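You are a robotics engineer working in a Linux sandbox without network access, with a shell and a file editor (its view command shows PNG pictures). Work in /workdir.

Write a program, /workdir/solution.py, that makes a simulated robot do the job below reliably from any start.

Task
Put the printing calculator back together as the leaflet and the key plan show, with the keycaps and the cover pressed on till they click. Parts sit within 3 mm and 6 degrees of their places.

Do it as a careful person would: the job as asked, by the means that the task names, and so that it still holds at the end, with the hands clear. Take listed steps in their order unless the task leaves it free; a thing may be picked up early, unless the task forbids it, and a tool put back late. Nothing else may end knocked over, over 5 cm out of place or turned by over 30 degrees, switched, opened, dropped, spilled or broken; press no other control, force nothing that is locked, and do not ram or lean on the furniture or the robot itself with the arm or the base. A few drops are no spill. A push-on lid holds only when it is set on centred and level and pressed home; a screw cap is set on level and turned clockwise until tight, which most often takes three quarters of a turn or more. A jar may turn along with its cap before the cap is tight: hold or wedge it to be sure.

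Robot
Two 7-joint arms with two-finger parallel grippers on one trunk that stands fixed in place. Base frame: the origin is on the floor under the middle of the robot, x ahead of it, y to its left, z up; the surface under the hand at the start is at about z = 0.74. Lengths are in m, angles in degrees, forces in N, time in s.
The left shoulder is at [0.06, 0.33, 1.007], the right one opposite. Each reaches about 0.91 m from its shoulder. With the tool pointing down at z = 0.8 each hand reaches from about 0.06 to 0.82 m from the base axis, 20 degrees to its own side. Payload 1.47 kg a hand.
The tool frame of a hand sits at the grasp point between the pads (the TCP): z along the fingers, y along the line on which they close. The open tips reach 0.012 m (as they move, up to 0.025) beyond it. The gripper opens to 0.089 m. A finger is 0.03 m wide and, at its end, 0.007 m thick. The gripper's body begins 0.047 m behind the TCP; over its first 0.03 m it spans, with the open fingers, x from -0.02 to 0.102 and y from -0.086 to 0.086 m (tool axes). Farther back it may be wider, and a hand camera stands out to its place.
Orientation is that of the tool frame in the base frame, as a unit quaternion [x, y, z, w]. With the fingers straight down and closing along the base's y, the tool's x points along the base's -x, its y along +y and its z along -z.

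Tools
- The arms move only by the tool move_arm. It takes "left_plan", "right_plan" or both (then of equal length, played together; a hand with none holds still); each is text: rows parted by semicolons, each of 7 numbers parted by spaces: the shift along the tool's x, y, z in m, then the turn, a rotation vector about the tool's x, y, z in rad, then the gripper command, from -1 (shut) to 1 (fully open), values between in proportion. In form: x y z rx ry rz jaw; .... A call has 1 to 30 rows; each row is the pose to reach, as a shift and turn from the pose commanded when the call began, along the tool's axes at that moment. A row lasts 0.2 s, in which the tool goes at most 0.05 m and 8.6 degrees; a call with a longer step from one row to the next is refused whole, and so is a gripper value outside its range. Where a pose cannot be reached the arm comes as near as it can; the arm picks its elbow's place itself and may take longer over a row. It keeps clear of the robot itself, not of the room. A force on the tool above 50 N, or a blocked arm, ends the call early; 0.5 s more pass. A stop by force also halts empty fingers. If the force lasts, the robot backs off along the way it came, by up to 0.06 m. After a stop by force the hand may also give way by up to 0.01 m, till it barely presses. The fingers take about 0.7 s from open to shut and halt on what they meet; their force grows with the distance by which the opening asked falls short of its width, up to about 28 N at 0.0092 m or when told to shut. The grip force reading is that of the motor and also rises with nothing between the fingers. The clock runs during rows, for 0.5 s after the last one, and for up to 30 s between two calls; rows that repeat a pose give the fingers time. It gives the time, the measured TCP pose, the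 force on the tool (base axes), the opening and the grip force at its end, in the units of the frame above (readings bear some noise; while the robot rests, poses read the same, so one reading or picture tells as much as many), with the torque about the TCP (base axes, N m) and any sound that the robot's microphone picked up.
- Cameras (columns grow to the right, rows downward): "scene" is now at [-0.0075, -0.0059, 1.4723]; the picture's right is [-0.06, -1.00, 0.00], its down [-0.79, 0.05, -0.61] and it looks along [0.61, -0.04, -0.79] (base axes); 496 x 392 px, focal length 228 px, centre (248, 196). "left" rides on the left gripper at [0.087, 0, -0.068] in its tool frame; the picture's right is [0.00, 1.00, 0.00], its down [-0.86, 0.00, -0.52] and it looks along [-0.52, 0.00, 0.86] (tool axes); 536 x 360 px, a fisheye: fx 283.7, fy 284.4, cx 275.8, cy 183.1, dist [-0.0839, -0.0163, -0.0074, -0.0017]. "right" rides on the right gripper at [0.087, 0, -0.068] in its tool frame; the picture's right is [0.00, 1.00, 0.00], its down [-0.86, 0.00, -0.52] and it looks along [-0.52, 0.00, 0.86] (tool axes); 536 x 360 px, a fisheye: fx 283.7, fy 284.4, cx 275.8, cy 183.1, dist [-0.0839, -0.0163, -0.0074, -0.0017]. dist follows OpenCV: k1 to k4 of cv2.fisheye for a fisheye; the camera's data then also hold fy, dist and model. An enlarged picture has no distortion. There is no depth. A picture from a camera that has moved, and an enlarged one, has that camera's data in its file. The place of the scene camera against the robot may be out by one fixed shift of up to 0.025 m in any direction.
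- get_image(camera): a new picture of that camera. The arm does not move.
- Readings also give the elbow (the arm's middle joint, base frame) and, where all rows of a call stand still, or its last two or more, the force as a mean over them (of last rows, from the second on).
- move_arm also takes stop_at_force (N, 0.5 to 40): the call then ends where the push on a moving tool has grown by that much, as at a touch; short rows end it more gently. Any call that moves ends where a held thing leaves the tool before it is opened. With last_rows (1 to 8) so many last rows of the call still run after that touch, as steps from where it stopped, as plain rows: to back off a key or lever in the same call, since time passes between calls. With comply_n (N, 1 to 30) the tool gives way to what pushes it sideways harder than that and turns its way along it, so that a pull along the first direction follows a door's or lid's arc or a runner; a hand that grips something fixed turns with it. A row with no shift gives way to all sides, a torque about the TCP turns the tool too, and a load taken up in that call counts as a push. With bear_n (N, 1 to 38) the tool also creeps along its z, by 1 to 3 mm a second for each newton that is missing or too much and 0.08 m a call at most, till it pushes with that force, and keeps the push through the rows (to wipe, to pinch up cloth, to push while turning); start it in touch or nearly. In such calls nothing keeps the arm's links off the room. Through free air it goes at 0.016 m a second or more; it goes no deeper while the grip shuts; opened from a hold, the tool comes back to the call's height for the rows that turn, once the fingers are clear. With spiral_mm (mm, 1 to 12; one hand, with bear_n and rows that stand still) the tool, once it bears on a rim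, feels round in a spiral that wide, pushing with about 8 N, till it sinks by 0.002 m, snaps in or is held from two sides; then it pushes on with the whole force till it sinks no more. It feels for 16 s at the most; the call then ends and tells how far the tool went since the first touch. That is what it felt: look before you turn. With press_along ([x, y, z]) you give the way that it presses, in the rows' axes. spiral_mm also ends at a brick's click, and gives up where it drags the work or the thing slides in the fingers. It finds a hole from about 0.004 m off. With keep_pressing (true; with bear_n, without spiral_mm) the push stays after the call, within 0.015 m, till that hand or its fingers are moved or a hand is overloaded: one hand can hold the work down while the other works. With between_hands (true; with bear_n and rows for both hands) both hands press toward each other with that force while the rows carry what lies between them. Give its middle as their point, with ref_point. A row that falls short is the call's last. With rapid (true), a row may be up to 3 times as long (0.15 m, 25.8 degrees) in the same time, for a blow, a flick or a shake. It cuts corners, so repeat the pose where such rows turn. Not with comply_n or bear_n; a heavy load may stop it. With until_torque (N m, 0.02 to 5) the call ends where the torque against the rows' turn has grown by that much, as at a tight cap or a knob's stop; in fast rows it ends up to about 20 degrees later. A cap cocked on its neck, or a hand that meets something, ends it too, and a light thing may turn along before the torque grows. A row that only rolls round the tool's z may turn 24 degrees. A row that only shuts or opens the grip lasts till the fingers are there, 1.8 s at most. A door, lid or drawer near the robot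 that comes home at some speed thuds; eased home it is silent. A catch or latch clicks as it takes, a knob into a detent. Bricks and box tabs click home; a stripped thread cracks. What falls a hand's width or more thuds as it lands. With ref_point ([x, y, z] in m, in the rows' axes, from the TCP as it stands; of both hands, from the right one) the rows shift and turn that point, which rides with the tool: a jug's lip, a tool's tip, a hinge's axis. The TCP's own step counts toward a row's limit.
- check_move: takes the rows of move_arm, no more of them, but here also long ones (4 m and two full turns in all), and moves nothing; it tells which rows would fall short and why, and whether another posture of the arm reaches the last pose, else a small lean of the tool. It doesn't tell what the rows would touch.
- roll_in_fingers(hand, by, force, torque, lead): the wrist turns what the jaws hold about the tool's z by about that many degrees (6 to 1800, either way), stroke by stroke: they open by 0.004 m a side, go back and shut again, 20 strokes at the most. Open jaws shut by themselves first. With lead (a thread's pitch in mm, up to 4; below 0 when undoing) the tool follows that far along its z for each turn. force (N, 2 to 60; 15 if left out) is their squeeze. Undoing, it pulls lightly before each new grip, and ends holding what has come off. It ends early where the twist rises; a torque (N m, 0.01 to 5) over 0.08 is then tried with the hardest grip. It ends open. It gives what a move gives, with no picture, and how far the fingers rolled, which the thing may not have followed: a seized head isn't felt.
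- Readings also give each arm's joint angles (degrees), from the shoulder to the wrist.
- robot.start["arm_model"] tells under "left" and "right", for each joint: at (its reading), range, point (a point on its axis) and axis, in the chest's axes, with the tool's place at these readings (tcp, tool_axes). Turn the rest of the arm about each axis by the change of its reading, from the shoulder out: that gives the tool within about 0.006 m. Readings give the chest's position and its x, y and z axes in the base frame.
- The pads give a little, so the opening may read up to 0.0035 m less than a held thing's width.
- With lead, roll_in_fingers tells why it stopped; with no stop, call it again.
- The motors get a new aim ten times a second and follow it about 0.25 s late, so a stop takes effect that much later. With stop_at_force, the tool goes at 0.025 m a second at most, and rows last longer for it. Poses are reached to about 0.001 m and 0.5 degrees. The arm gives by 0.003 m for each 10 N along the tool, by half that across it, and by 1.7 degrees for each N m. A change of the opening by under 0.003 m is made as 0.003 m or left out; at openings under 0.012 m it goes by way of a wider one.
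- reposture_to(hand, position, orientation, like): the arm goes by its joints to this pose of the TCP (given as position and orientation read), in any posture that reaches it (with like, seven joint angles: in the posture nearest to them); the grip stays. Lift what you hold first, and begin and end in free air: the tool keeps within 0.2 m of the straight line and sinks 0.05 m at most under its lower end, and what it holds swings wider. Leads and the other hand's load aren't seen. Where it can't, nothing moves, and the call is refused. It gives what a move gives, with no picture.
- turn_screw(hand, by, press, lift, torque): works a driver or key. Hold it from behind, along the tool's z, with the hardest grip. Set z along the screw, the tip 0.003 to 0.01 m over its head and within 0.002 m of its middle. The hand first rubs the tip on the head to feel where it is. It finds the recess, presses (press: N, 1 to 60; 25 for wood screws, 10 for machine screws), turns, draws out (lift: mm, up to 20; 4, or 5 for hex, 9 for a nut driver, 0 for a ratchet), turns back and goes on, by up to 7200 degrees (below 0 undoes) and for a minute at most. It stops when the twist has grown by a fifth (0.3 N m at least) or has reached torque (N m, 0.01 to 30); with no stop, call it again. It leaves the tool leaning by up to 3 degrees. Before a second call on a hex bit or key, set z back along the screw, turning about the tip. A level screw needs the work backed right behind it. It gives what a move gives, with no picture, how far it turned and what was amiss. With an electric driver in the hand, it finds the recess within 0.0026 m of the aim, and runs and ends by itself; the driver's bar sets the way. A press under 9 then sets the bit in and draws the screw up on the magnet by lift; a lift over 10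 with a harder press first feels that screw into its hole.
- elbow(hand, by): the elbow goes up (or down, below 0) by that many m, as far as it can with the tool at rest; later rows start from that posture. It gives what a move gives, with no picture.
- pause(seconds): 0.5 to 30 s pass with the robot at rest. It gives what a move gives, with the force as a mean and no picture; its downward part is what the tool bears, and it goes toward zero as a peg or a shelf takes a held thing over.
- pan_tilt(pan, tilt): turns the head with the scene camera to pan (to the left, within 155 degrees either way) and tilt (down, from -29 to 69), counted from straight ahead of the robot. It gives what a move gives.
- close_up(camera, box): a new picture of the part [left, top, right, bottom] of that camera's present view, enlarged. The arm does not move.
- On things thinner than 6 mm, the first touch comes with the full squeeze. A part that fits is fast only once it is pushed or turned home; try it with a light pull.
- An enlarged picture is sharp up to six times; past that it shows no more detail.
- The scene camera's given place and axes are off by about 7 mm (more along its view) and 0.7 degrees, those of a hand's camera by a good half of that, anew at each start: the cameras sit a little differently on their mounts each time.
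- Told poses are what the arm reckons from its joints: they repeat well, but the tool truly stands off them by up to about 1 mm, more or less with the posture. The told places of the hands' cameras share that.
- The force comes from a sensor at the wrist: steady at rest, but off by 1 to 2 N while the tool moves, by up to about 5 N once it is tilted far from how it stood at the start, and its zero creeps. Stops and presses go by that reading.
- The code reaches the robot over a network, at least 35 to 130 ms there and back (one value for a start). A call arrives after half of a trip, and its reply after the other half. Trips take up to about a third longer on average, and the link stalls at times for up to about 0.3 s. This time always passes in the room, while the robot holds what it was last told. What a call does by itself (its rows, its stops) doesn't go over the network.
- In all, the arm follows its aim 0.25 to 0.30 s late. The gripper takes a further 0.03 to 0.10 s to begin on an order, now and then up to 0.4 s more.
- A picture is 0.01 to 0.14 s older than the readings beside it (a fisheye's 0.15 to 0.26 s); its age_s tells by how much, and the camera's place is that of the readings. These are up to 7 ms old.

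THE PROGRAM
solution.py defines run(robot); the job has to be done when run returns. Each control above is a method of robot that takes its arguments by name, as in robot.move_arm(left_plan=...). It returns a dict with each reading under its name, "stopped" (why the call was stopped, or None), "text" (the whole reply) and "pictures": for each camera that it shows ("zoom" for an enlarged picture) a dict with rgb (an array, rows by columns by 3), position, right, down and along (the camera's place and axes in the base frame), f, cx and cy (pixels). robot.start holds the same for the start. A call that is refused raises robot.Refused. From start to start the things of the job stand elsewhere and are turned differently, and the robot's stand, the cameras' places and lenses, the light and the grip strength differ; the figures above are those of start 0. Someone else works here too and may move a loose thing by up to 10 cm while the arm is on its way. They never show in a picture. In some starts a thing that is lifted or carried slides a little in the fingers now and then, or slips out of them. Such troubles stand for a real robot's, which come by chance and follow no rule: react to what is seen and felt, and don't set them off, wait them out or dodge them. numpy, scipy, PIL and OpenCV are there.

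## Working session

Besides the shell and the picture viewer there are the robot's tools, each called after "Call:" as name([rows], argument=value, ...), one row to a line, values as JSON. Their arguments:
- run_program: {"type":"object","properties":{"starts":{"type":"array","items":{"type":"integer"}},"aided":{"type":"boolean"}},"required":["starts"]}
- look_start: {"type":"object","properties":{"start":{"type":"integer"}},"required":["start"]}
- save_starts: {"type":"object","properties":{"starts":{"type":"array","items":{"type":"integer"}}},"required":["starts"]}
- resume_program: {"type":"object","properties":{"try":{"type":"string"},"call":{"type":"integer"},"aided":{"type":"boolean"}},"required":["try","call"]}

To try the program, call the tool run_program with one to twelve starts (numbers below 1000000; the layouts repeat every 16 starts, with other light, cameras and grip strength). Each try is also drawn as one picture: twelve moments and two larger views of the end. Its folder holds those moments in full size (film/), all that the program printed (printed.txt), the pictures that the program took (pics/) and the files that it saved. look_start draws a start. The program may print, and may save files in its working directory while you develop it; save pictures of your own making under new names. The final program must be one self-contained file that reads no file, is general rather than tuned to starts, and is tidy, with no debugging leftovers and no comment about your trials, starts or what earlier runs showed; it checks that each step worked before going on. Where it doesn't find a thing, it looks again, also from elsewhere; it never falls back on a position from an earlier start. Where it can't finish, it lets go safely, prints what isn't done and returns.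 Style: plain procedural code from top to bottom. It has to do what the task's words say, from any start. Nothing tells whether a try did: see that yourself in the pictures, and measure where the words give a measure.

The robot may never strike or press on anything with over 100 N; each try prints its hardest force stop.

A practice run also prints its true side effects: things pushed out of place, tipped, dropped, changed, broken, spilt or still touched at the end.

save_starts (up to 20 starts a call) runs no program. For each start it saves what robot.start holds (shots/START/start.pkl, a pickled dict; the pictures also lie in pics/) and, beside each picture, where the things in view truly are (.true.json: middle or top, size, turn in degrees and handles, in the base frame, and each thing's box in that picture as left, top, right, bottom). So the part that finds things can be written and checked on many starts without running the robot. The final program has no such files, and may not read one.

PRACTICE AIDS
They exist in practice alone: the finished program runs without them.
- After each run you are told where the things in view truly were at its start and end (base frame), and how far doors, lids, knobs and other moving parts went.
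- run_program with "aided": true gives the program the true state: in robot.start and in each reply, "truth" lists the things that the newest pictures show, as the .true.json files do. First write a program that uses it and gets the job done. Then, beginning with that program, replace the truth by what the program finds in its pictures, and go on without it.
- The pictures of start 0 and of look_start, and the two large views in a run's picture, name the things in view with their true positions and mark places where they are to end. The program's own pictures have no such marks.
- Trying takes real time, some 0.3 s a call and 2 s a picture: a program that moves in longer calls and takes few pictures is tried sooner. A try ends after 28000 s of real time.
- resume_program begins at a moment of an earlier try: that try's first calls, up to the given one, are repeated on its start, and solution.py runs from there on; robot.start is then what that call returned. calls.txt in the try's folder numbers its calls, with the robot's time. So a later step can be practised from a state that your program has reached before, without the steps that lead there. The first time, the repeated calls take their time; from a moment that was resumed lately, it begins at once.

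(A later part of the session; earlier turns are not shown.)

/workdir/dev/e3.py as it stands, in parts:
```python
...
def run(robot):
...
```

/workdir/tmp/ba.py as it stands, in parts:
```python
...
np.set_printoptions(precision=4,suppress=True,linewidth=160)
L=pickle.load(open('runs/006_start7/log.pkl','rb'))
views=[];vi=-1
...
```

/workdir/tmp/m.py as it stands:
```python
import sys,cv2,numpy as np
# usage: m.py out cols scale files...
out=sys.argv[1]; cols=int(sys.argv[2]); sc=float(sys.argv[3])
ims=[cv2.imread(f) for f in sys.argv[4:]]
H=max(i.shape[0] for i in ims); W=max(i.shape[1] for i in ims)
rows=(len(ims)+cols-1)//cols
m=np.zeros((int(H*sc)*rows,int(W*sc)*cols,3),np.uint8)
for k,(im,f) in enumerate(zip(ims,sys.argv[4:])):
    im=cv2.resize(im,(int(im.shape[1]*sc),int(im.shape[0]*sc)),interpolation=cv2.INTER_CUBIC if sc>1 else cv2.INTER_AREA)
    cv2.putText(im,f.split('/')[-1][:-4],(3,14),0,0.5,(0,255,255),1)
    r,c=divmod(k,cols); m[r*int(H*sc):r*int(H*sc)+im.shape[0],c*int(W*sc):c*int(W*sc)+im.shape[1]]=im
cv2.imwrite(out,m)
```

```bash
cd /workdir; d=$(ls -d runs/* | tail -1); grep -v '^left_\|^right_\|^chest' $d/out.txt | cut -c1-260; tail -2 $d/calls.txt; python3 tmp/m.py tmp/a.png 3 1 $d/pics/*zoom.png $(ls $d/pics/*right.png | tail -2) $(ls runs/005_start7/pics/*zoom.png | tail -3| head -1)
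```

```text
l left jump err [-0.4  0.  -0.5] [-0.29 -0.14 -0.24] None [-27. -42.  -0. 147.   0.  75. 113.] [-27.8, -42.5, 0.7, 147.2, 0.8, 75.2, 112.4] t 6.1
a right jump err [ 0.   0.  -0.5] [-0.08  0.14 -0.02] None [  18.   -6.   -0.  151.    0.   35. -132.] [18.2, -5.7, -0.3, 150.9, -0.1, 35.0, -132.0] t 8.2
open right err mm [-0.4  0.1  0.1] deg [-0.08  0.14 -0.02] None F [0.2, 0.0, 0.3] gap 0.0887 0.0 t 10.0
touch right err mm [-0.1  0.2  7. ] deg [-0.08  0.14 -0.02] stopped in row 12 (right hand): the force on the tool changed by as much as was asked; the commanded pose now lies on the row's line, as far along as the tool got F [0.0, 0.0, 0.8] gap 0.0887 0.3 t 13
0.089 [0.3999, -0.2198, 0.752] stopped in row 12 (right hand): the force on the tool changed by as much as was asked; the commanded pose now lies on the row's line, as far along as the tool got
open right err mm [ 0.  -0.4  0. ] deg [-0.03 -0.11  0.09] None F [0.1, 0.1, 0.1] gap 0.056 0.1 t 14.7
touch right err mm [ 0.2 -0.2 16.6] deg [0.   0.   0.09] stopped in row 7 (right hand): the force on the tool changed by as much as was asked; the commanded pose now lies on the row's line, as far along as the tool got F [0.2, -0.1, 0.7] gap 0.056 0.5 t 16.8
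0.056 [0.4002, -0.2202, 0.7616] stopped in row 7 (right hand): the force on the tool changed by as much as was asked; the commanded pose now lies on the row's line, as far along as the tool got
open right err mm [ 0.2 -0.1 -0.2] deg [-0.03 -0.11  0.09] None F [0.2, -0.2, 0.0] gap 0.03 0.1 t 18.5
touch right err mm [ 0.4  0.1 19.9] deg [0.   0.   0.09] stopped in row 6 (right hand): the force on the tool changed by as much as was asked; the commanded pose now lies on the row's line, as far along as the tool got F [0.4, 0.2, 0.4] gap 0.03 0.1 t 20.3
0.03 [0.4004, -0.2199, 0.7649] stopped in row 6 (right hand): the force on the tool changed by as much as was asked; the commanded pose now lies on the row's line, as far along as the tool got
open right err mm [-1.  -0.2 -0.4] deg [0.   0.   0.09] None F [0.4, 0.0, 0.3] gap 0.0181 0.1 t 21.9
touch right err mm [ 0.1 -0.1 20.1] deg [0.   0.   0.09] stopped in row 6 (right hand): the force on the tool changed by as much as was asked; the commanded pose now lies on the row's line, as far along as the tool got F [0.4, 0.0, 0.5] gap 0.0181 0.1 t 23.7
0.018 [0.4001, -0.2201, 0.7651] stopped in row 6 (right hand): the force on the tool changed by as much as was asked; the commanded pose now lies on the row's line, as far along as the tool got
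open right err mm [-0.9 -0.2 -0.4] deg [-0.03 -0.11 -0.38] None F [0.1, 0.0, 0.2] gap 0.0 22.5 t 25.3
touch right err mm [-0.8  0.  19.1] deg [ 0.08 -0.14 -0.38] stopped in row 6 (right hand): the force on the tool changed by as much as was asked; the commanded pose now lies on the row's line, as far along as the tool got F [0.4, -0.1, 0.4] gap 0.0 22.6 t 27.1
0.0 [0.3992, -0.22, 0.7641] stopped in row 6 (right hand): the force on the tool changed by as much as was asked; the commanded pose now lies on the row's line, as far along as the tool got
 right err mm [-0.1 -0.6 -0.3] deg [-0.06 -0.22 -0.02] None F [0.0, 0.0, 0.0] gap 0.0401 0.0 t 28.4
 right jump err [-0.1 -0.5  0.5] [ 0.    0.   -0.24] None [  44.   24.    0.  103.    0.   53. -108.] [45.1, 24.1, -0.9, 103.1, 0.4, 52.7, -107.8] t 30.9
 right err mm [ 0.2 -0.1  0.2] deg [ 0.    0.   -0.24] None F [0.2, 0.3, 0.3] gap 0.0401 0.1 t 33.0
 right err mm [-0.2  0.   0.3] deg [ 0.    0.   -0.24] None F [0.2, 1.2, 0.3] gap 0.0395 0.2 t 34.2
shut right err mm [-0.2  0.   0.3] deg [ 0.    0.   -0.24] None F [0.0, 0.2, 0.1] gap 0.0181 27.4 t 36.3
time: 36.3
right joints allow a turn about the tool's z of: [320.0, -100.0]
head pan, tilt: [-7.0, 45.7]
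 right err mm [0.2 0.1 0.6] deg [-0.11  0.03 -0.24] None F [0.1, 0.2, 0.1] gap 0.0181 28.1 t 37.7
 right jump err [ 0.1 -0.4 -0.2] [0.24 0.01 0.11] None [ 15.   5.   2. 141.  99.  72.  34.] [18.7, 4.7, -1.7, 141.3, 98.7, 72.5, 34.1] t 42.8
 left jump err [-0.1 -0.2 -0.4] [ 0.18  0.2  -0.14] None [ -3.  -7.   1. 144.  74.  76.  45.] [-3.9, -6.9, 2.0, 143.8, 73.8, 76.1, 44.8] t 45.1
 left jump err [-0.4  0.2  0.4] [-0.   -0.07 -0.29] None [ 32. -40.  -1. 160.  45.  28. 117.] [30.8, -40.0, -0.1, 159.6, 45.8, 28.2, 115.6] t 47.6
l left jump err [-0.4  0.5 -0.4] [-0.08 -0.22  0.12] None [-27. -42.  -0. 147.   0.  75. 113.] [-27.4, -42.6, 0.4, 147.2, 0.5, 75.2, 112.9] t 50.0
 refused it found no way there; nothing moved
hover right err mm [-0.2  0.7  0.5] deg [0.12 0.11 0.31] None F [0.1, 0.1, 0.0] gap 0.0181 27.6 t 54.9
33 55.1 s close_up
34 55.2 s close_up
```

View /workdir/tmp/a.png

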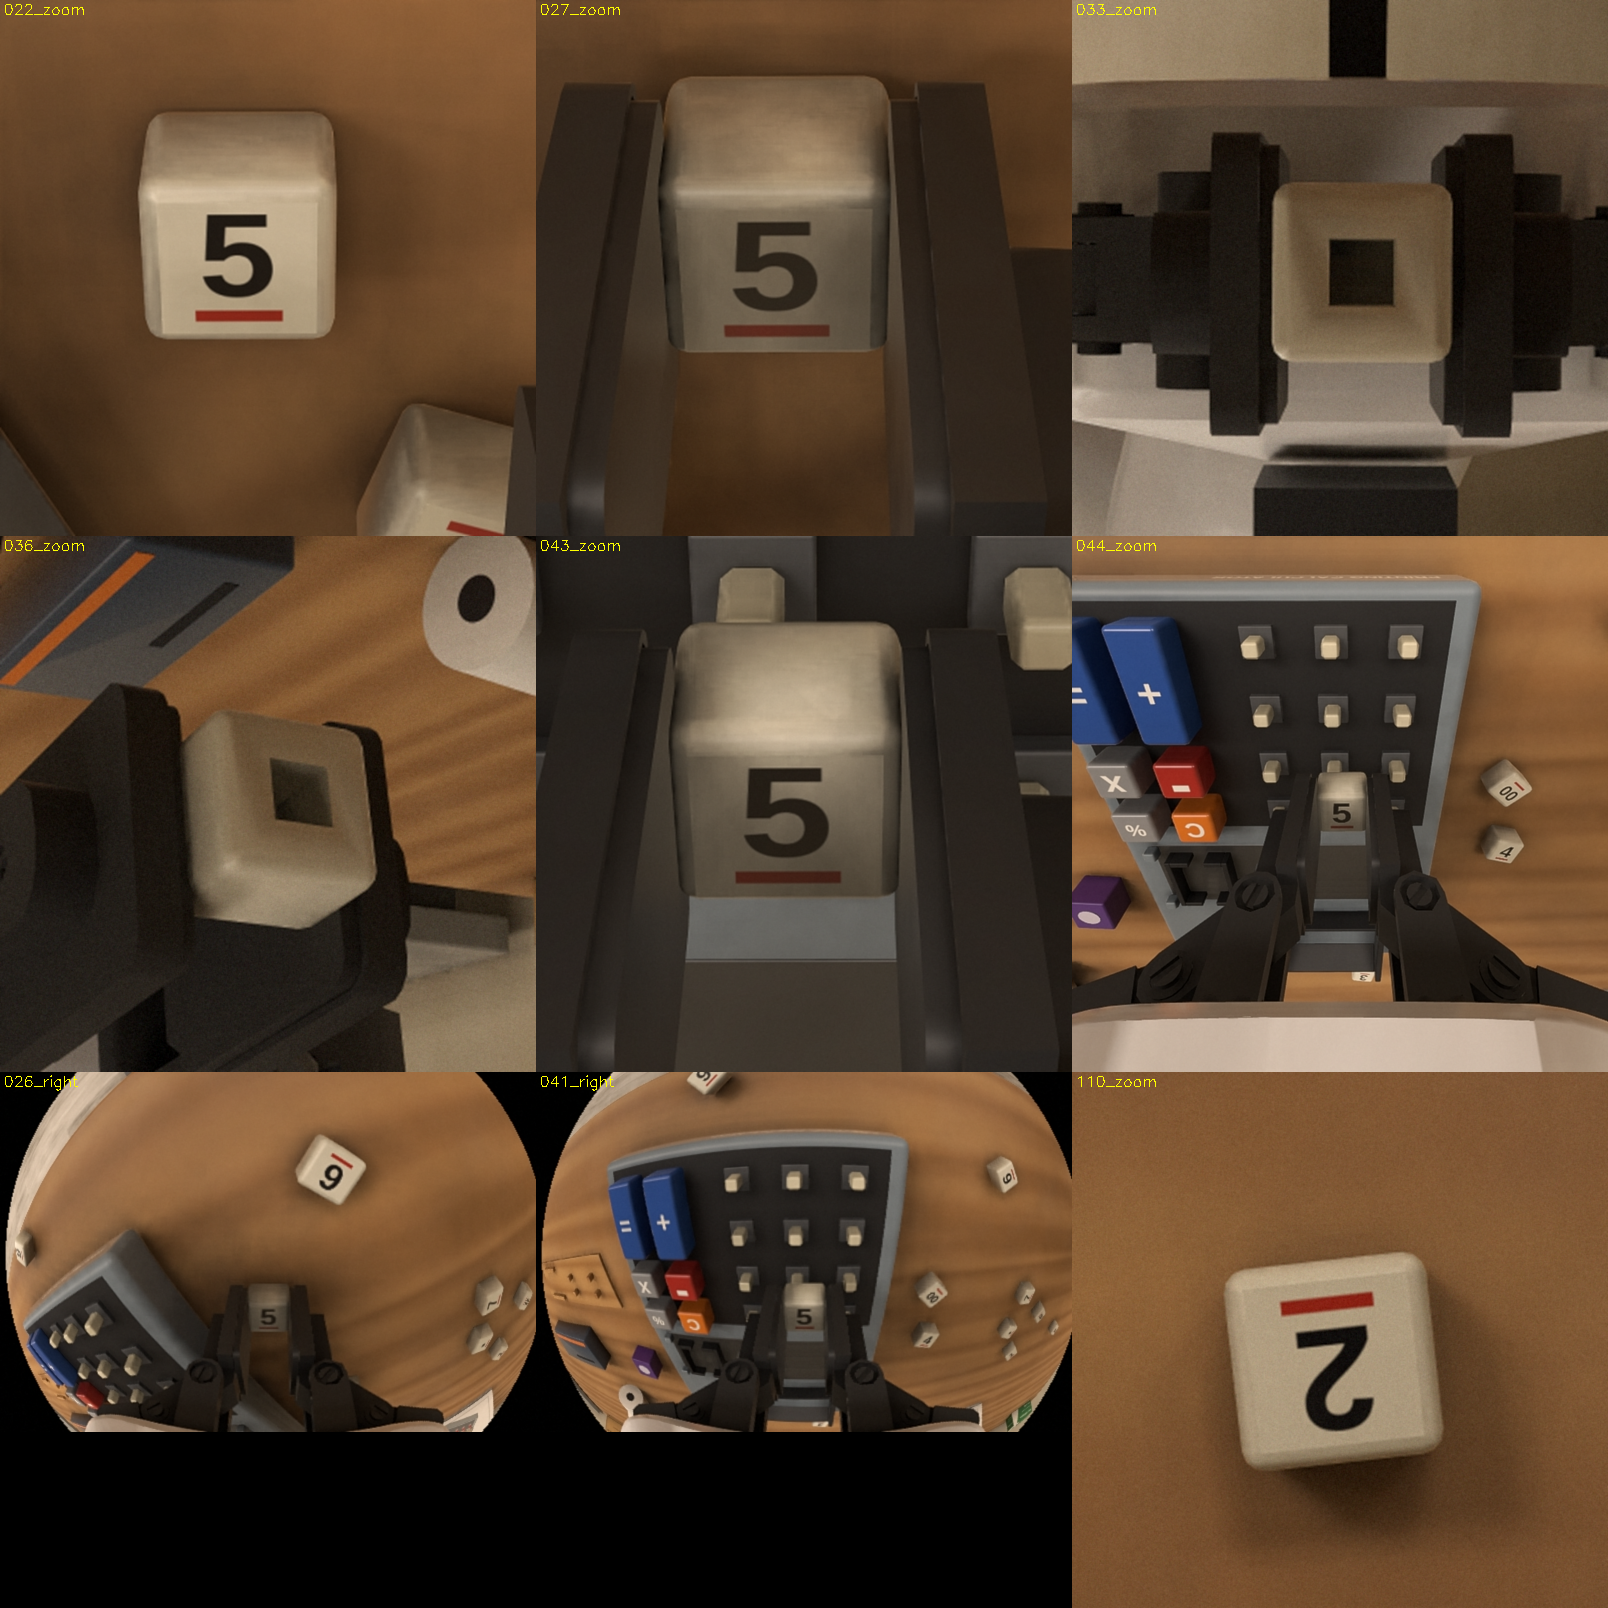

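```bash
cd /workdir
cat > dev/vis.py <<'E'
def frame(position=(0,0,0), rotation=None):
    T=np.eye(4); T[:3,3]=position
    if rotation is not None: T[:3,:3]=rotation
    return T
def twist(x): return frame(x[:3],Rot.from_rotvec(x[3:]).as_matrix())
def untwist(T): return np.r_[T[:3,3],Rot.from_matrix(T[:3,:3]).as_rotvec()]
def apply(T,P): return np.asarray(P,float)@T[:3,:3].T+T[:3,3]
inv=np.linalg.inv
def view_of(pic,mount=np.eye(4)):
    R=Rot.from_matrix(np.c_[pic['right'],pic['down'],pic['along']]).as_matrix()
    return {'rgb':pic['rgb'],'told':frame(pic['position'],R),'T':frame(pic['position'],R)@mount,'f':pic['f'],'c':np.array([pic['cx'],pic['cy']]),
            'img':cv2.GaussianBlur(pic['rgb'].astype(np.float32),(0,0),0.8)}
def pixels(view,P,T=None):
    Q=apply(inv(view['T']) if T is None else inv(view['T'])@T,P)
    return Q[...,:2]/np.maximum(Q[...,2:],1e-3)*view['f']+view['c']
def sample(img,uv):
    uv=(uv-0.5).astype(np.float32)
    return cv2.remap(img,uv[...,0],uv[...,1],cv2.INTER_LINEAR,borderMode=cv2.BORDER_REPLICATE)
def rounded_box(size,radius,centre=(0,0,0)):
    a,b=np.meshgrid(np.linspace(0,np.pi/2,5),np.linspace(0,np.pi/2,5))
    octant=np.c_[(np.cos(a)*np.cos(b)).ravel(),(np.sin(a)*np.cos(b)).ravel(),np.sin(b).ravel()]*radius+np.array(size)/2-radius
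    return np.vstack([octant*[i,j,k] for i in(-1,1) for j in(-1,1) for k in(-1,1)])+centre
def cylinder(x0,x1,radius):
    a=np.linspace(0,2*np.pi,48,endpoint=False)
    return np.vstack([np.c_[np.full(48,x),radius*np.cos(a),radius*np.sin(a)] for x in(x0,x1)])
def rect(x0,x1,y0,y1,z): return np.array([[x0,y0,z],[x1,y0,z],[x1,y1,z],[x0,y1,z]],float)
def outline(view,T,cloud,spacing=5):
    uv=pixels(view,cloud,T); order=cv2.convexHull(uv.astype(np.float32),returnPoints=False).ravel()
    order=np.r_[order,order[0]]; d=np.diff(uv[order],axis=0); length=np.linalg.norm(d,axis=1)+1e-9; run=np.r_[0,np.cumsum(length)]
    at=np.arange(spacing/2,run[-1],max(spacing,run[-1]/400)); k=np.searchsorted(run,at)-1; t=((at-run[k])/length[k])[:,None]
    P=cloud[order[k]]*(1-t)+cloud[order[k+1]]*t
    n=np.c_[d[k,1],-d[k,0]]/length[k,None]
    n*=np.sign(((pixels(view,P,T)-uv.mean(0))*n).sum(1))[:,None]
    return P,n
def find_edges(view,T,shapes,reach):
    out=[]
    for cloud,step,weight in shapes:
        P,n=outline(view,T,cloud); uv=pixels(view,P,T)
        if len(P)==0: continue
        scale=view['f']/np.maximum(apply(inv(view['T'])@T,P)[:,2],0.01)
        span=np.maximum(reach*scale,2.5)
        keep=(uv>span[:,None]).all(1)&(uv<np.array(view['rgb'].shape[1::-1])-span[:,None]).all(1)
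        if not keep.any(): continue
        P,n,uv,span,scale=P[keep],n[keep],uv[keep],span[keep],scale[keep]
        u=np.linspace(-1,1,int(np.clip(4*span.max(),11,161))|1); off=span[:,None]*u
        prof=sample(view['img'],uv[:,None]+off[...,None]*n[:,None]); g=np.gradient(prof,axis=1)/(span[:,None,None]*(u[1]-u[0]))
        s=np.linalg.norm(g,axis=2) if step is None else -g@(np.array(step)/np.linalg.norm(step))
        j=(s*(1-0.4*u**2)).argmax(1); i=np.arange(len(j)); top=s[i,j]
        w=np.clip(s-0.6*top[:,None],0,None)*(np.abs(off-off[i,j,None])<2.0)+1e-9
        at=(w*off).sum(1)/w.sum(1); good=(top>2.5)&(j>0)&(j<len(u)-1)
        out.append((P[good],(uv+at[:,None]*n)[good],n[good],(weight*np.clip(top/12,0.2,1))[good],scale[good]))
    return [np.concatenate(c) for c in zip(*out)] if out else None
def fit_pose(view,T0,shapes,sigma,reaches=(0.003,0.0015,0.0008,0.0005),prior=None):
    T=T0.copy(); prior=T0 if prior is None else prior; sigma=np.asarray(sigma,float)
    for reach in reaches:
        found=find_edges(view,T,shapes,reach)
        if found is None or len(found[0])<8: return T0,0,None
        P,uv,n,w,scale=found
        for it in range(6):
            r=((pixels(view,P,T)-uv)*n).sum(1)
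            J=np.stack([(((pixels(view,P,T@twist(np.eye(6)[k]*1e-5))-uv)*n).sum(1)-r)/1e-5 for k in range(6)],1)
            c=np.maximum(reach*scale*(0.5 if it<2 else 0.2),0.7); W=w/(1+(r/c)**2)**2/c**2/8
            H=J.T@(W[:,None]*J)+np.diag(sigma**-2.0)
            T=T@twist(-np.linalg.solve(H,J.T@(W*r)+untwist(inv(prior)@T)/sigma**2))
    return T,(w*(np.abs(r)<np.maximum(1.2,0.0003*scale))).sum(),(P,uv,r,H)
E
cat > tmp/v1.py <<'E'
import pickle,numpy as np,cv2
from scipy.spatial.transform import Rotation as Rot
exec(open('dev/vis.py').read())
np.set_printoptions(precision=2,suppress=True,linewidth=150)
MM=1e-3
mount7=twist(np.r_[np.array([4.6,1.5,-2.2])*MM,np.radians([0.07,-0.46,0.585])])
Rz=lambda a:Rot.from_euler('z',a,degrees=True).as_matrix()
CALC7=frame(np.array([0.515,-0.059,0.74])+Rz(-94.55)@[-0.0009,-0.0001,0],Rz(-94.55))
BR=(1,1,1);DK=(-1,-1,-1)
STEMS=[(x,y) for y in(-22.4,-49.4,-76.4,-103.4) for x in(-58,-31,-4)]
def chamfer_box(x,y):
    return np.array([[x+i*a,y+j*b,z] for a,b,z in((2,2,43),(3,2,42),(2,3,42),(3,2,33),(2,3,33)) for i in(-1,1) for j in(-1,1)])*MM
CALC=[(rect(-75.05,76.08,-117.3,-8.16,30.2)*MM,DK,1),(rect(-69.1,69.1,6.07,53.92,30.3)*MM,DK,1),(rect(29.3,36.1,-48,-44.8,46.1)*MM,BR,1)]+[(chamfer_box(x,y),BR,0.5) for x,y in STEMS]
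def draw(view,T,info,sc=1):
    im=cv2.resize(view['rgb'][...,::-1],None,fx=sc,fy=sc,interpolation=cv2.INTER_CUBIC)
    if info:
        P,uv,r,H=info
        for a,b,e in zip(pixels(view,P,T),uv,r):
            cv2.circle(im,tuple((a*sc*16-8).astype(int)),10,(0,255,0) if abs(e)<1.2 else (0,0,255),-1,16,4)
    return im
def show(T): x=untwist(T); return np.r_[x[:3]*1000,np.degrees(x[3:])]
if __name__=='__main__':
    L=dict(pickle.load(open('runs/007_start7/log.pkl','rb')))
    v=view_of(L['hov_wide']['pictures']['zoom'],mount7)
    T,q,info=fit_pose(v,CALC7,CALC,[0.005]*3+[0.02]*3); print('calc',show(inv(CALC7)@T),q); ims=[draw(v,T,info,1.5)]
    r=L['hover']; tool=frame(r['right_position'],Rot.from_quat(r['right_orientation']).as_matrix())
    for rad in (1.5,2,2.5):
      for hh in (14,14.5):
        CAP=[(rounded_box(np.array([18,18,hh])*MM,rad*MM,(0,0,hh/2*MM)),None,1),(rect(-4.1,4.1,-6.5,-5.3,hh+0.1)*MM,(0,-1,-1),1)]
        v2=view_of(L['hov']['pictures']['zoom'],mount7)
        K0=frame(tool[:3,3]+[0,0,-0.0323],Rz(86))
        K,q,info=fit_pose(v2,K0,CAP,[0.005]*3+[0.1]*3); print(rad,hh,'cap in K0',show(inv(K0)@K),'in calc',show(inv(T)@K)[:3],q,np.median(abs(info[2])))
    ims.append(draw(v2,K,info,1.5))
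    cv2.imwrite('tmp/a.png',np.hstack(ims))
E
python3 tmp/v1.py
```

```text
calc [ 2.5  -0.09 -1.2  -0.19 -0.09 -0.33] 258.6106283689779
1.5 14 cap in K0 [ 1.28  2.28  1.32 -0.68  0.42 -0.67] in calc [-35.04 -52.22  53.61] 217.63784698307654 0.5444108695137396
1.5 14.5 cap in K0 [ 1.16  1.21 -0.15 -0.95  0.39 -1.11] in calc [-34.93 -51.14  52.13] 227.31767961478022 0.34362423714035806
2 14 cap in K0 [ 1.4   3.3   2.86 -4.09  0.61 -0.65] in calc [-35.13 -53.25  55.14] 217.21864308195558 0.6764920021640211
2 14.5 cap in K0 [ 1.15  2.15  1.39 -4.74  0.89 -1.21] in calc [-34.91 -52.09  53.68] 218.19299023038872 0.5084275831410134
2.5 14 cap in K0 [ 1.43  4.39  3.32 -0.2   0.58 -0.95] in calc [-35.15 -54.34  55.6 ] 160.87651153936756 0.5664227325237026
2.5 14.5 cap in K0 [ 1.23  3.06  1.41  0.6   0.46 -0.98] in calc [-34.97 -53.01  53.69] 172.20191635537776 0.5823091671500482
```

View /workdir/tmp/a.png

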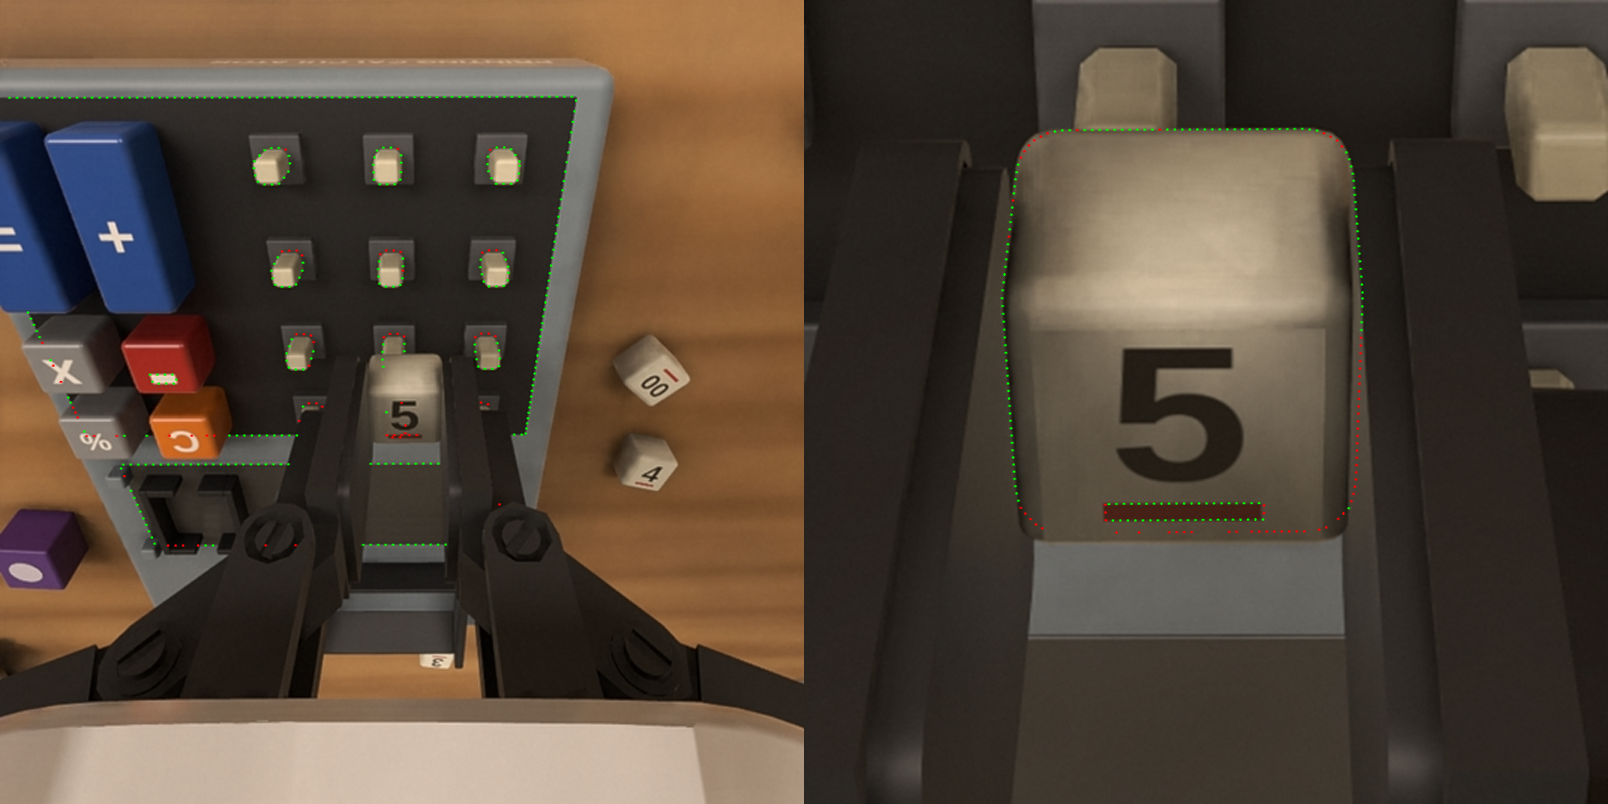

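```bash
cd /workdir; cat > tmp/v2.py <<'E'
import sys; sys.path.insert(0,'tmp')
from v1 import *
L=dict(pickle.load(open('runs/007_start7/log.pkl','rb')))
L5=[r['pictures']['zoom'] for t,r in pickle.load(open('runs/005_start7/log.pkl','rb')) if t=='key' and 'zoom' in r['pictures']]
views=[(view_of(L['pre']['pictures']['zoom'],mount7),frame([0.463,0.064,0.74],Rz(62)))]+[(view_of(p),frame([0.458,0.287,0.74],Rz(-84))) for p in L5]
def cap(hh,rad): return [(rounded_box(np.array([18,18,hh])*MM,rad*MM,(0,0,hh/2*MM)),None,1)]
K=[]
for v,K0 in views:
    k,q,info=fit_pose(v,K0,cap(14.3,1.8),[0.01]*3+[0.01,0.01,0.05],reaches=(0.005,0.004,0.003,0.0015,0.0008)); K.append(k); print(show(inv(K0)@k),q)
for hh in (13.5,14,14.5,15):
    for rad in (1,1.5,1.8,2.1):
        o=[]
        for (v,K0),k in zip(views,K):
            k2,q,info=fit_pose(v,k,cap(hh,rad),[0.01]*3+[0.002,0.002,0.05],reaches=(0.0008,0.0005,0.0005),prior=K0); o.append(np.mean(np.minimum(abs(info[2]),2)))
        print(hh,rad,np.round(o,2),np.mean(o).round(3))
cv2.imwrite('tmp/a.png',np.hstack([draw(v,*fit_pose(v,k,cap(14,1.5),[0.01]*3+[0.002,0.002,0.05],reaches=(0.0008,0.0005),prior=K0)[::2])[80:456,80:456] for (v,K0),k in zip(views,K)]))
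E
python3 tmp/v2.py
```

```text
[ 0.21  2.66  1.77  0.05 -0.03 -0.48] 159.0
[ 1.22  1.62 -3.01 -0.    0.    0.51] 153.0
[ 0.92  2.17 -0.79 -0.02  0.02  0.55] 166.8420705627321
[0.71 1.94 0.34 0.08 0.04 0.52] 113.35053261059578
13.5 1 [0.67 0.46 0.63 0.73] 0.624
13.5 1.5 [0.8  0.41 0.82 0.88] 0.727
13.5 1.8 [0.66 0.32 0.7  0.81] 0.622
13.5 2.1 [0.8  0.18 0.79 0.84] 0.649
14 1 [0.51 0.46 0.58 0.71] 0.564
14 1.5 [0.71 0.41 0.68 0.72] 0.632
14 1.8 [0.6  0.32 0.63 0.77] 0.579
14 2.1 [0.62 0.18 0.58 0.75] 0.531
14.5 1 [0.89 0.45 1.08 0.62] 0.757
14.5 1.5 [0.36 0.41 0.44 0.75] 0.491
14.5 1.8 [0.46 0.32 0.42 0.68] 0.471
14.5 2.1 [0.7  0.18 0.77 0.64] 0.573
15 1 [0.6  0.46 0.53 0.78] 0.594
15 1.5 [0.75 0.41 0.94 0.56] 0.666
15 1.8 [0.31 0.32 0.45 0.46] 0.386
15 2.1 [0.24 0.18 0.23 0.57] 0.307
```

View /workdir/tmp/a.png

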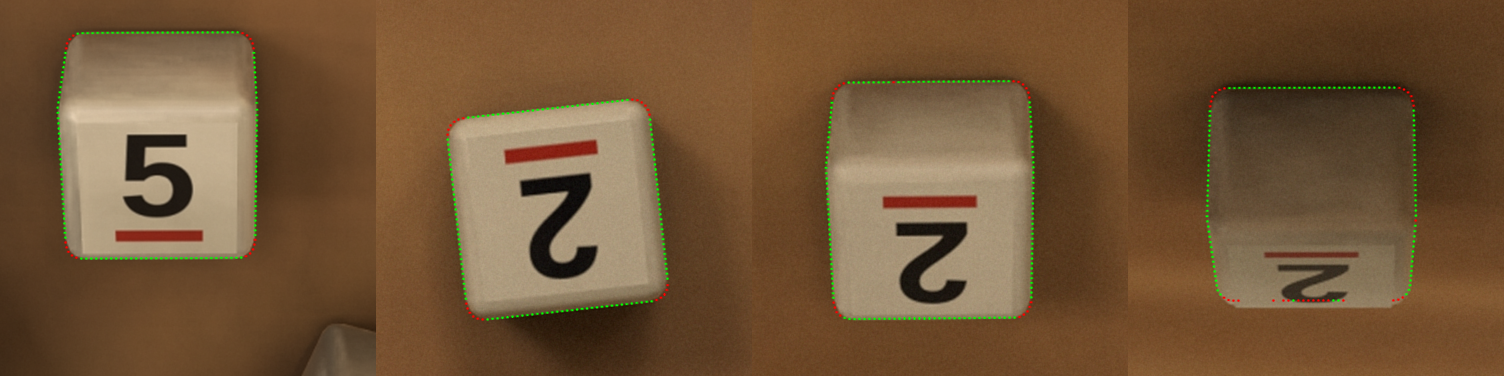

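```bash
cd /workdir; cat > tmp/v3.py <<'E'
import sys; sys.path.insert(0,'tmp')
from v1 import *
from scipy.optimize import minimize
L=dict(pickle.load(open('runs/007_start7/log.pkl','rb')))
L5=[r['pictures']['zoom'] for t,r in pickle.load(open('runs/005_start7/log.pkl','rb')) if t=='key' and 'zoom' in r['pictures']]
L6=pickle.load(open('runs/006_start7/log.pkl','rb'))
def zs(tag): return [view_of(r['pictures']['zoom'],mount7) for t,r in L6 if t==tag and 'zoom' in r['pictures']]
def tune(name,views,model,p0,sig,first=(0.005,0.004,0.003,0.0015,0.0008),step=0.4):
    K=[fit_pose(v,K0,model(p0),sig,reaches=first)[0] for v,K0 in views]
    def cost(p):
        o=[]
        for (v,K0),k in zip(views,K):
            k2,q,info=fit_pose(v,k,model(p),sig,reaches=(0.0012,0.0006),prior=K0); o.append(np.mean(np.minimum(abs(info[2]),2)))
        return np.mean(o)
    p0=np.array(p0,float); s=minimize(cost,p0,method='Nelder-Mead',options=dict(maxfev=120,initial_simplex=np.vstack([p0,p0+step*np.eye(len(p0))])))
    print(name,s.x,s.fun); ims=[]; Ks=[]
    for (v,K0),k in zip(views,K):
        k2,q,info=fit_pose(v,k,model(s.x),sig,reaches=(0.0012,0.0006),prior=K0); print('   ',show(inv(K0)@k2),q); ims.append(draw(v,k2,info)); Ks.append(k2)
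    return ims,Ks,s.x
def patch(v,T,z,hx,hy,s):
    U,V=np.meshgrid(np.arange(-hx,hx,1/s)+0.5/s,np.arange(hy,-hy,-1/s)-0.5/s)
    return sample(v['rgb'],pixels(v,np.stack([U,V,U*0+z],-1)*MM,T))
if __name__=='__main__':
    views=[(view_of(L['pre']['pictures']['zoom'],mount7),frame([0.463,0.064,0.74],Rz(62)))]+[(view_of(p),frame([0.458,0.287,0.74],Rz(-84))) for p in L5]
    cap=lambda p:[(np.vstack([rounded_box(np.array([18,18,p[0]])*MM,p[1]*MM,(0,0,p[0]/2*MM)),rect(-p[2],p[2],-p[2],p[2],p[0]+p[3])*MM]),None,1)]
    ims,Ks,p=tune('cap',views,cap,[14.6,2.2,7.3,0.3],[0.01]*3+[0.002,0.002,0.05],step=0.25)
    for (v,_),k in zip(views,Ks):
        im=patch(v,k,p[0]+p[3],9,9,20).astype(float); red=(im[...,0]-im[...,1]); m=red>0.5*(np.percentile(red,99.5)+np.median(red[60:300,60:300])); m[:,:40]=0;m[:,-40:]=0;m[:200]=0;m[330:]=0
        ys,xs=np.nonzero(m); print('bar',(xs.mean()+0.5)/20-9,9-(ys.mean()+0.5)/20,xs.std()*12**0.5/20,ys.std()*12**0.5/20)
        g=im.mean(2); print('  label',np.abs(np.diff(g[100:260,15:50].mean(0))).argmax()/20+16/20-9, np.abs(np.diff(g[100:260,310:345].mean(0))).argmax()/20+311/20-9)
    A=[i for i in ims[:1]]
    cart=lambda p:[(rounded_box(np.array([26,p[0],p[1]])*MM,p[2]*MM,(0,0,p[1]/2*MM)),None,1)]
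    ims,Ks,p=tune('cart',[(v,frame([0.592,-0.205,0.74],Rz(81))) for v in zs('cart')],cart,[30,22,1.3],[0.01]*3+[0.002,0.002,0.05]); A+=ims[1:2]
    im=patch(zs('cart')[0],Ks[0],22,13,13,10)[...,1]; m=im>130; print('dot d',2*np.sqrt(m.sum()/np.pi)/10,np.mean(np.nonzero(m),1)/10-13)
    pl=lambda p:[(cylinder(-p[0]*MM,p[0]*MM,8*MM),DK,1),(cylinder(p[0]*MM,p[1]*MM,p[2]*MM),None,1),(cylinder(-p[1]*MM,-p[0]*MM,p[2]*MM),None,1)]
    ims,Ks,p=tune('platen',[(v,frame([0.696,-0.147,0.748],Rz(-122))) for v in zs('platen')],pl,[32,41,3],[0.01,0.01,0.002]+[0.002,0.002,0.05]); A+=ims
    ro=lambda p:[(cylinder(-p[0]*MM,p[0]*MM,24*MM),None,1),(cylinder(p[0]*MM,p[0]*MM,p[1]*MM),DK,1)]
    ims,Ks,p=tune('roll',[(v,frame([0.712,-0.306,0.764],Rz(167))) for v in zs('roll')],ro,[28.3,8],[0.01,0.01,0.002]+[0.002,0.002,0.05]); A+=ims
    v=zs('cover')[0]
    # cover pose from its stripe
    im=v['rgb'].astype(float); m=(im[...,0]>200)&(im[...,2]<80)&(im[...,1]<140); ys,xs=np.nonzero(m)
    d=np.c_[(np.c_[xs,ys]+0.5-v['c'])/v['f'],np.ones(len(xs))]@v['T'][:3,:3].T; W=v['T'][:3,3]+d*((0.769-v['T'][2,3])/d[:,2])[:,None]
    c=W.mean(0); e=np.linalg.eigh(np.cov(W[:,:2].T))[1][:,1]; e*=-np.sign(e[1]); yaw=np.degrees(np.arctan2(e[1],e[0])); K0=frame(np.r_[c[:2],0.74]+Rz(yaw)@[0,0.019,0],Rz(yaw)); print(show(K0))
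    co=lambda p:[(rounded_box(np.array([150,p[0],p[1]])*MM,p[2]*MM,(0,0,p[1]/2*MM)),None,1),(rect(-p[3],p[3],p[4]-p[5],p[4]+p[5],p[1]+0.2)*MM,(1,0.3,-0.3),1)]
    ims,Ks,p=tune('cover',[(v,K0) for v in zs('cover')],co,[56,28.5,2.5,68,-19,3],[0.01]*3+[0.002,0.002,0.05]); A+=ims[:2]
    im=patch(zs('cover')[0],Ks[0],28.7,72,10+15,10).astype(float).mean(2); m=im<0.8*np.median(im); m[:,:30]=0; m[250:]=0; ys,xs=np.nonzero(m); print('slot',np.percentile(xs,[0.5,99.5])/10-72,25-np.percentile(ys,[1,99])/10)
    cv2.imwrite('tmp/a.png',np.vstack([np.hstack(A[:3]),np.hstack(A[3:6])]))
E
time python3 tmp/v3.py
```

```text
cap [15.15  2.13  6.92  0.26] 0.2117174992552044
    [ 0.19  2.5   1.05  0.   -0.   -0.51] 158.0
    [ 1.22  1.61 -3.29 -0.    0.    0.52] 153.67014296152956
    [ 0.93  2.48 -1.71  0.    0.    0.56] 165.9207391872423
    [ 0.71  2.44 -0.13 -0.    0.    0.6 ] 129.96027363561927
bar -0.018900873138161245 -5.094992295839754 8.06987638799539 1.2036873237688317
  label -7.2 7.199999999999999
bar 0.00416451112260674 -5.199521469218832 8.05538270260158 1.1942183074765784
  label -7.25 8.2
bar 0.0028776978417273114 -5.243756423432682 8.062874125698459 1.203368577565488
  label -7.2 8.2
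bar 0.0025012696800406076 -5.482579989842559 8.04663526534098 1.2186666951528033
  label -7.3 8.150000000000002
cart [30.   22.44  1.11] 0.40248826504643603
    [ 0.98  1.4   0.05 -0.   -0.   -0.54] 190.69914554779785
    [ 1.93  0.58 -1.47  0.   -0.02 -0.45] 197.00362247113873
    [ 2.59  2.42 -0.84  0.01 -0.   -0.33] 185.70105420724207
dot d 13.976878884383165 [-0.07 -0.05]
platen [32.54 41.53  2.99] 0.16992948434833352
    [-2.82 -2.76  0.19 -0.   -0.   -0.6 ] 179.96387624949514
roll [28.53  8.  ] 0.23751984931142622
    [ 1.9  -1.95  0.47 -0.    0.03 -0.59] 246.37567389631053
[ 591.06 -370.21  740.      0.      0.    -85.78]
cover [ 56.16  28.77   2.68  68.02 -19.08   3.08] 0.2867692321051579
    [ 0.49  0.02  1.79  0.03  0.   -0.06] 349.72302884434464
    [-1.05 -3.61  2.78 -0.03  0.   -0.27] 250.05728464543938
    [ 0.04 -1.14  0.82 -0.    0.01 -0.08] 200.1334202683813
    [ 0.05 -0.29  0.94 -0.01  0.   -0.08] 356.6745449504454
slot [-55.8   7.5] [16.9 11.9]
real	0m10.804s
user	0m10.631s
sys	0m0.305s
```

View /workdir/tmp/a.png

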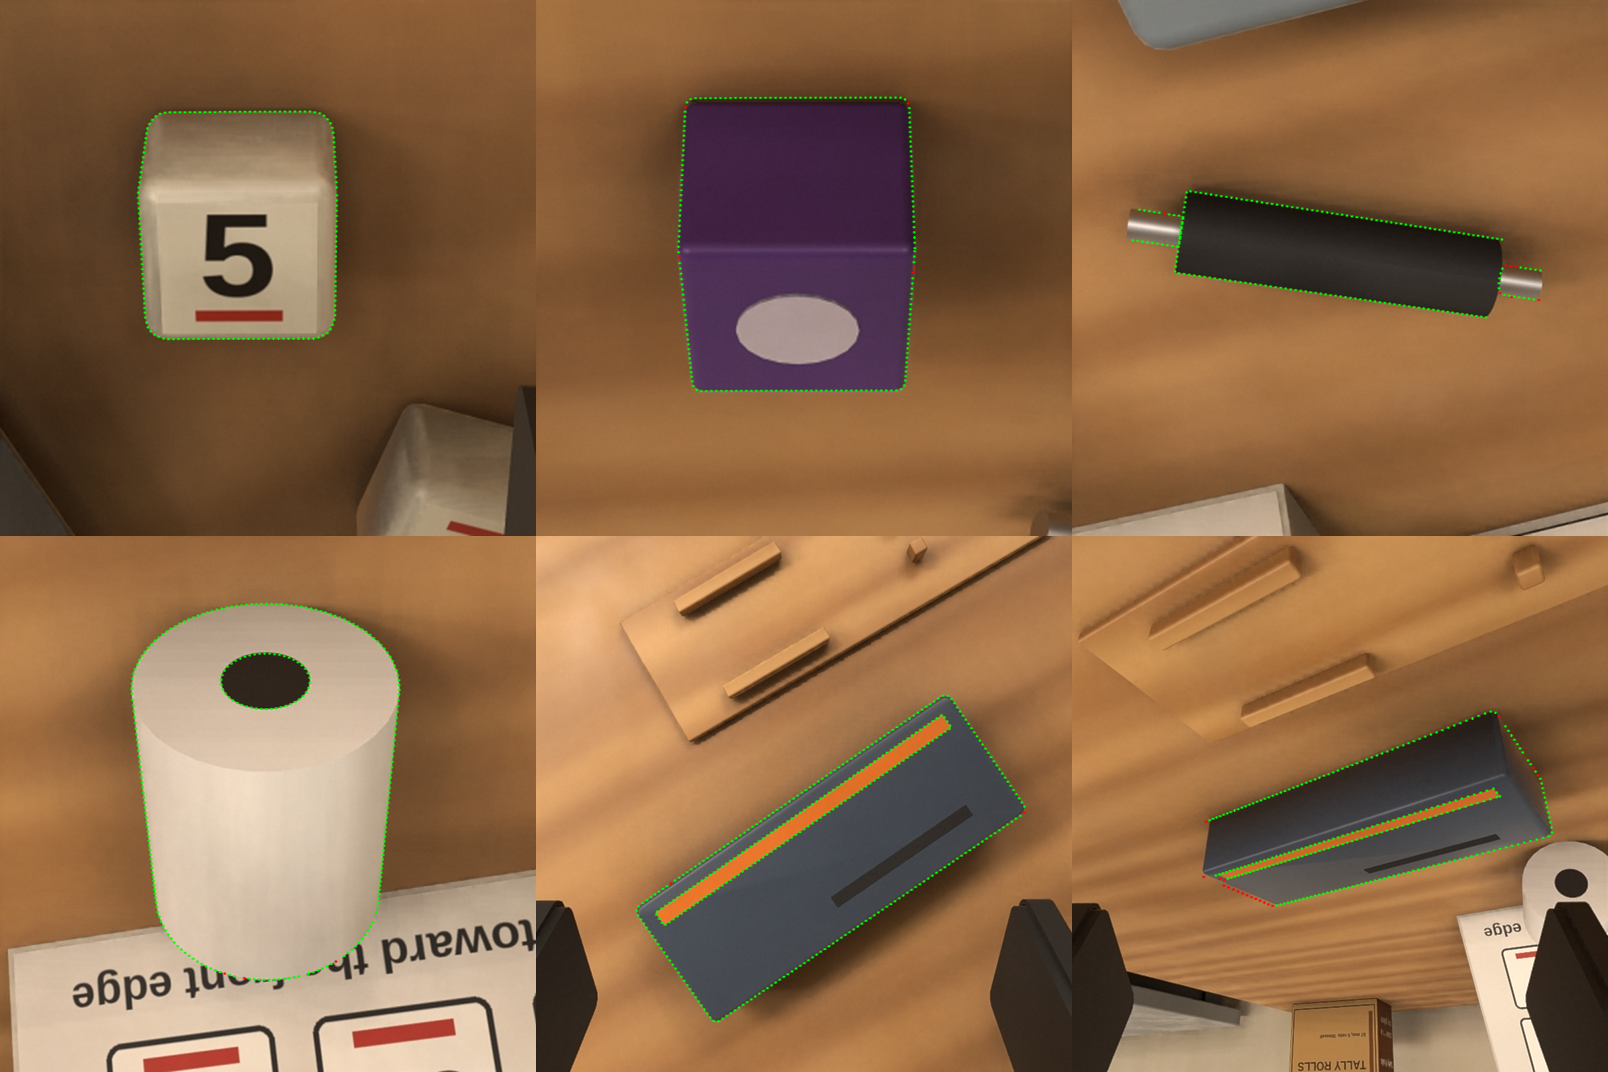

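```bash
cd /workdir
cat > tmp/v4.py <<'E'
import sys; sys.path.insert(0,'tmp')
from v1 import *
from scipy.optimize import least_squares
obs=[]
for run,tags in (('006_start7',('calc_all','calc_part')),('004_start7',('z',))):
  last=None
  for t,r in pickle.load(open(f'runs/{run}/log.pkl','rb')):
    if 'right_joint angles' in r: q=r['right_joint angles']
    if t in tags:
        v=view_of(r['pictures']['zoom'],mount7)
        if t=='calc_all' or (t=='z' and last!=q):
            last=q
            T,s,info=fit_pose(v,CALC7,CALC,[0.005]*3+[0.02]*3,reaches=(0.004,0.003,0.0015,0.0008,0.0005)); obs.append((v['told'],inv(v['T'])@T,s,q)); print(show(inv(CALC7)@T),round(s),np.sqrt(np.diag(inv(info[3])))*1000,q)
L=dict(pickle.load(open('runs/007_start7/log.pkl','rb')))
v=view_of(L['hov_wide']['pictures']['zoom'],mount7);T,s,info=fit_pose(v,CALC7,CALC,[0.005]*3+[0.02]*3); obs.append((v['told'],inv(v['T'])@T,s,0))
def res(x):
    return np.array([untwist(inv(CALC7@twist(x[6:]))@A@twist(x[:6])@B)/[.0005,.0005,.0005,.003,.003,.003] for A,B,s,q in obs if s>150]).ravel()
s=least_squares(res,np.zeros(12),x_scale=1e-3,loss='soft_l1'); print(show(twist(s.x[:6])),show(CALC7@twist(s.x[6:]))); print(res(s.x).reshape(-1,6)*[.5,.5,.5,.17,.17,.17])
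E
python3 tmp/v4.py
```

```text
[ 0.42 -0.01  0.5  -0.08 -0.33  0.03] 307 [0.18 0.14 0.41 5.58 7.36 1.9 ] [21.0, 39.2, 4.3, 69.4, 9.6, 94.5, -152.2]
[ 0.11  0.    0.1   0.   -0.17  0.02] 314 [0.19 0.18 0.23 3.5  5.19 2.  ] [31.0, 5.2, 4.3, 121.7, -3.6, 50.2, -138.6]
[-0.06  0.18  0.39  0.12  0.14  0.09] 268 [0.29 0.41 0.24 2.21 3.16 3.02] [35.9, -4.4, 8.0, 145.9, -54.4, 27.1, -85.1]
[ 0.24  0.18  0.26  0.13 -0.06  0.05] 269 [0.31 0.2  0.27 4.29 4.05 1.97] [43.5, 15.1, 0.8, 110.5, -16.8, 56.7, -76.5]
[ 0.36  0.55  0.31  0.25 -0.21 -0.02] 195 [0.56 0.17 0.39 3.8  5.05 3.04] [45.6, 44.4, -1.2, 66.3, -14.5, 87.7, -38.6]
[ 0.21 -0.17  0.2  -0.02 -0.2   0.07] 255 [0.27 0.17 0.47 6.02 7.03 2.15] [27.5, 11.5, 1.4, 113.3, 11.8, 49.7, -64.5]
[ 0.19 -0.23  0.2   0.04 -0.07  0.07] 233 [0.24 0.28 0.59 5.59 7.93 2.98] [33.5, 9.6, -3.2, 117.3, 3.5, 42.2, -12.0]
[ 0.51  0.47  0.22 -0.05 -0.07 -0.03] 199 [0.26 0.5  0.71 5.39 7.54 3.95] [28.7, 19.7, -0.1, 100.9, -0.6, 58.4, 32.9]
[-0.18 -0.01 -0.02  0.03  0.04  0.11] 278 [0.18 0.18 0.49 5.57 7.89 2.09] [39.3, 0.6, -2.8, 132.2, -33.5, 31.3, 66.9]
[ 0.34  0.45  0.33  0.23 -0.12  0.02] 263 [0.2  0.16 0.46 5.96 8.57 2.06] [42.3, 32.1, -1.8, 81.4, -17.3, 85.7, 138.8]
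[ 0.21 -0.58  0.12 -0.02 -0.01  0.06] 253 [0.35 0.15 0.48 5.   4.39 2.28] [25.4, 8.4, -0.8, 117.3, 4.3, 52.6, 116.1]
[-0.42 -1.71 -0.03 -0.39  0.04  0.21] 199 [0.7  0.16 0.36 3.22 3.13 3.44] [11.8, 6.3, -2.3, 131.0, 45.5, 44.5, 69.8]
[ 0.67 -0.5  -0.61 -0.06 -0.12  0.  ] 470 [0.09 0.1  0.13 2.21 2.56 0.95] [97.3, 8.3, -64.5, 120.5, 9.3, 56.1, -152.1]
[ 1.31 -0.49 -0.25 -0.14 -0.4  -0.06] 477 [0.08 0.07 0.21 3.43 2.4  0.72] [60.9, 41.2, -47.6, 85.2, 35.1, 92.1, -172.2]
[ 0.   -0.19 -0.96 -0.14 -0.14 -0.13] 191 [0.26 0.27 0.89 8.61 6.95 3.02] [81.1, 41.7, -65.7, 100.4, 41.5, 66.4, -117.3]
[-0.32  0.21  1.2   0.06  0.01  0.03] 372 [0.09 0.07 0.24 3.07 2.25 1.07] [-33.5, 45.9, 79.6, 110.3, -49.6, 68.8, -175.2]
[ 3.53  1.72 -2.72  0.08 -0.2   0.09] [514.87 -58.33 740.61  -0.12  -0.09 -94.  ]
[[ 0.01  0.24  0.4  -0.07  0.02 -0.01]
 [-0.18 -0.03  0.02  0.01 -0.1   0.02]
 [-0.24 -0.07  0.2   0.12 -0.04  0.  ]
 [-0.16  0.12  0.15  0.02 -0.03  0.03]
 [-0.17  0.6   0.16  0.02 -0.07 -0.07]
 [-0.    0.03  0.13  0.07 -0.06  0.07]
 [ 0.04 -0.1   0.13  0.12  0.01  0.07]
 [ 0.33  0.62  0.15 -0.02  0.08 -0.03]
 [-0.27 -0.09 -0.12  0.06 -0.04  0.07]
 [-0.07  0.36  0.24  0.03  0.   -0.02]
 [ 0.07 -0.54  0.04  0.06  0.11  0.06]
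 [-0.32 -1.57 -0.23 -0.06  0.16  0.12]
 [ 0.14 -0.5  -0.68 -0.05 -0.02  0.01]
 [ 0.67 -0.28 -0.35 -0.15 -0.06 -0.09]
 [ 0.21 -0.4  -1.01 -0.16 -0.02 -0.12]
 [-0.49  0.54  1.14  0.1   0.11  0.03]
 [ 2.08  0.25 -1.26 -0.18  0.01 -0.32]]
```

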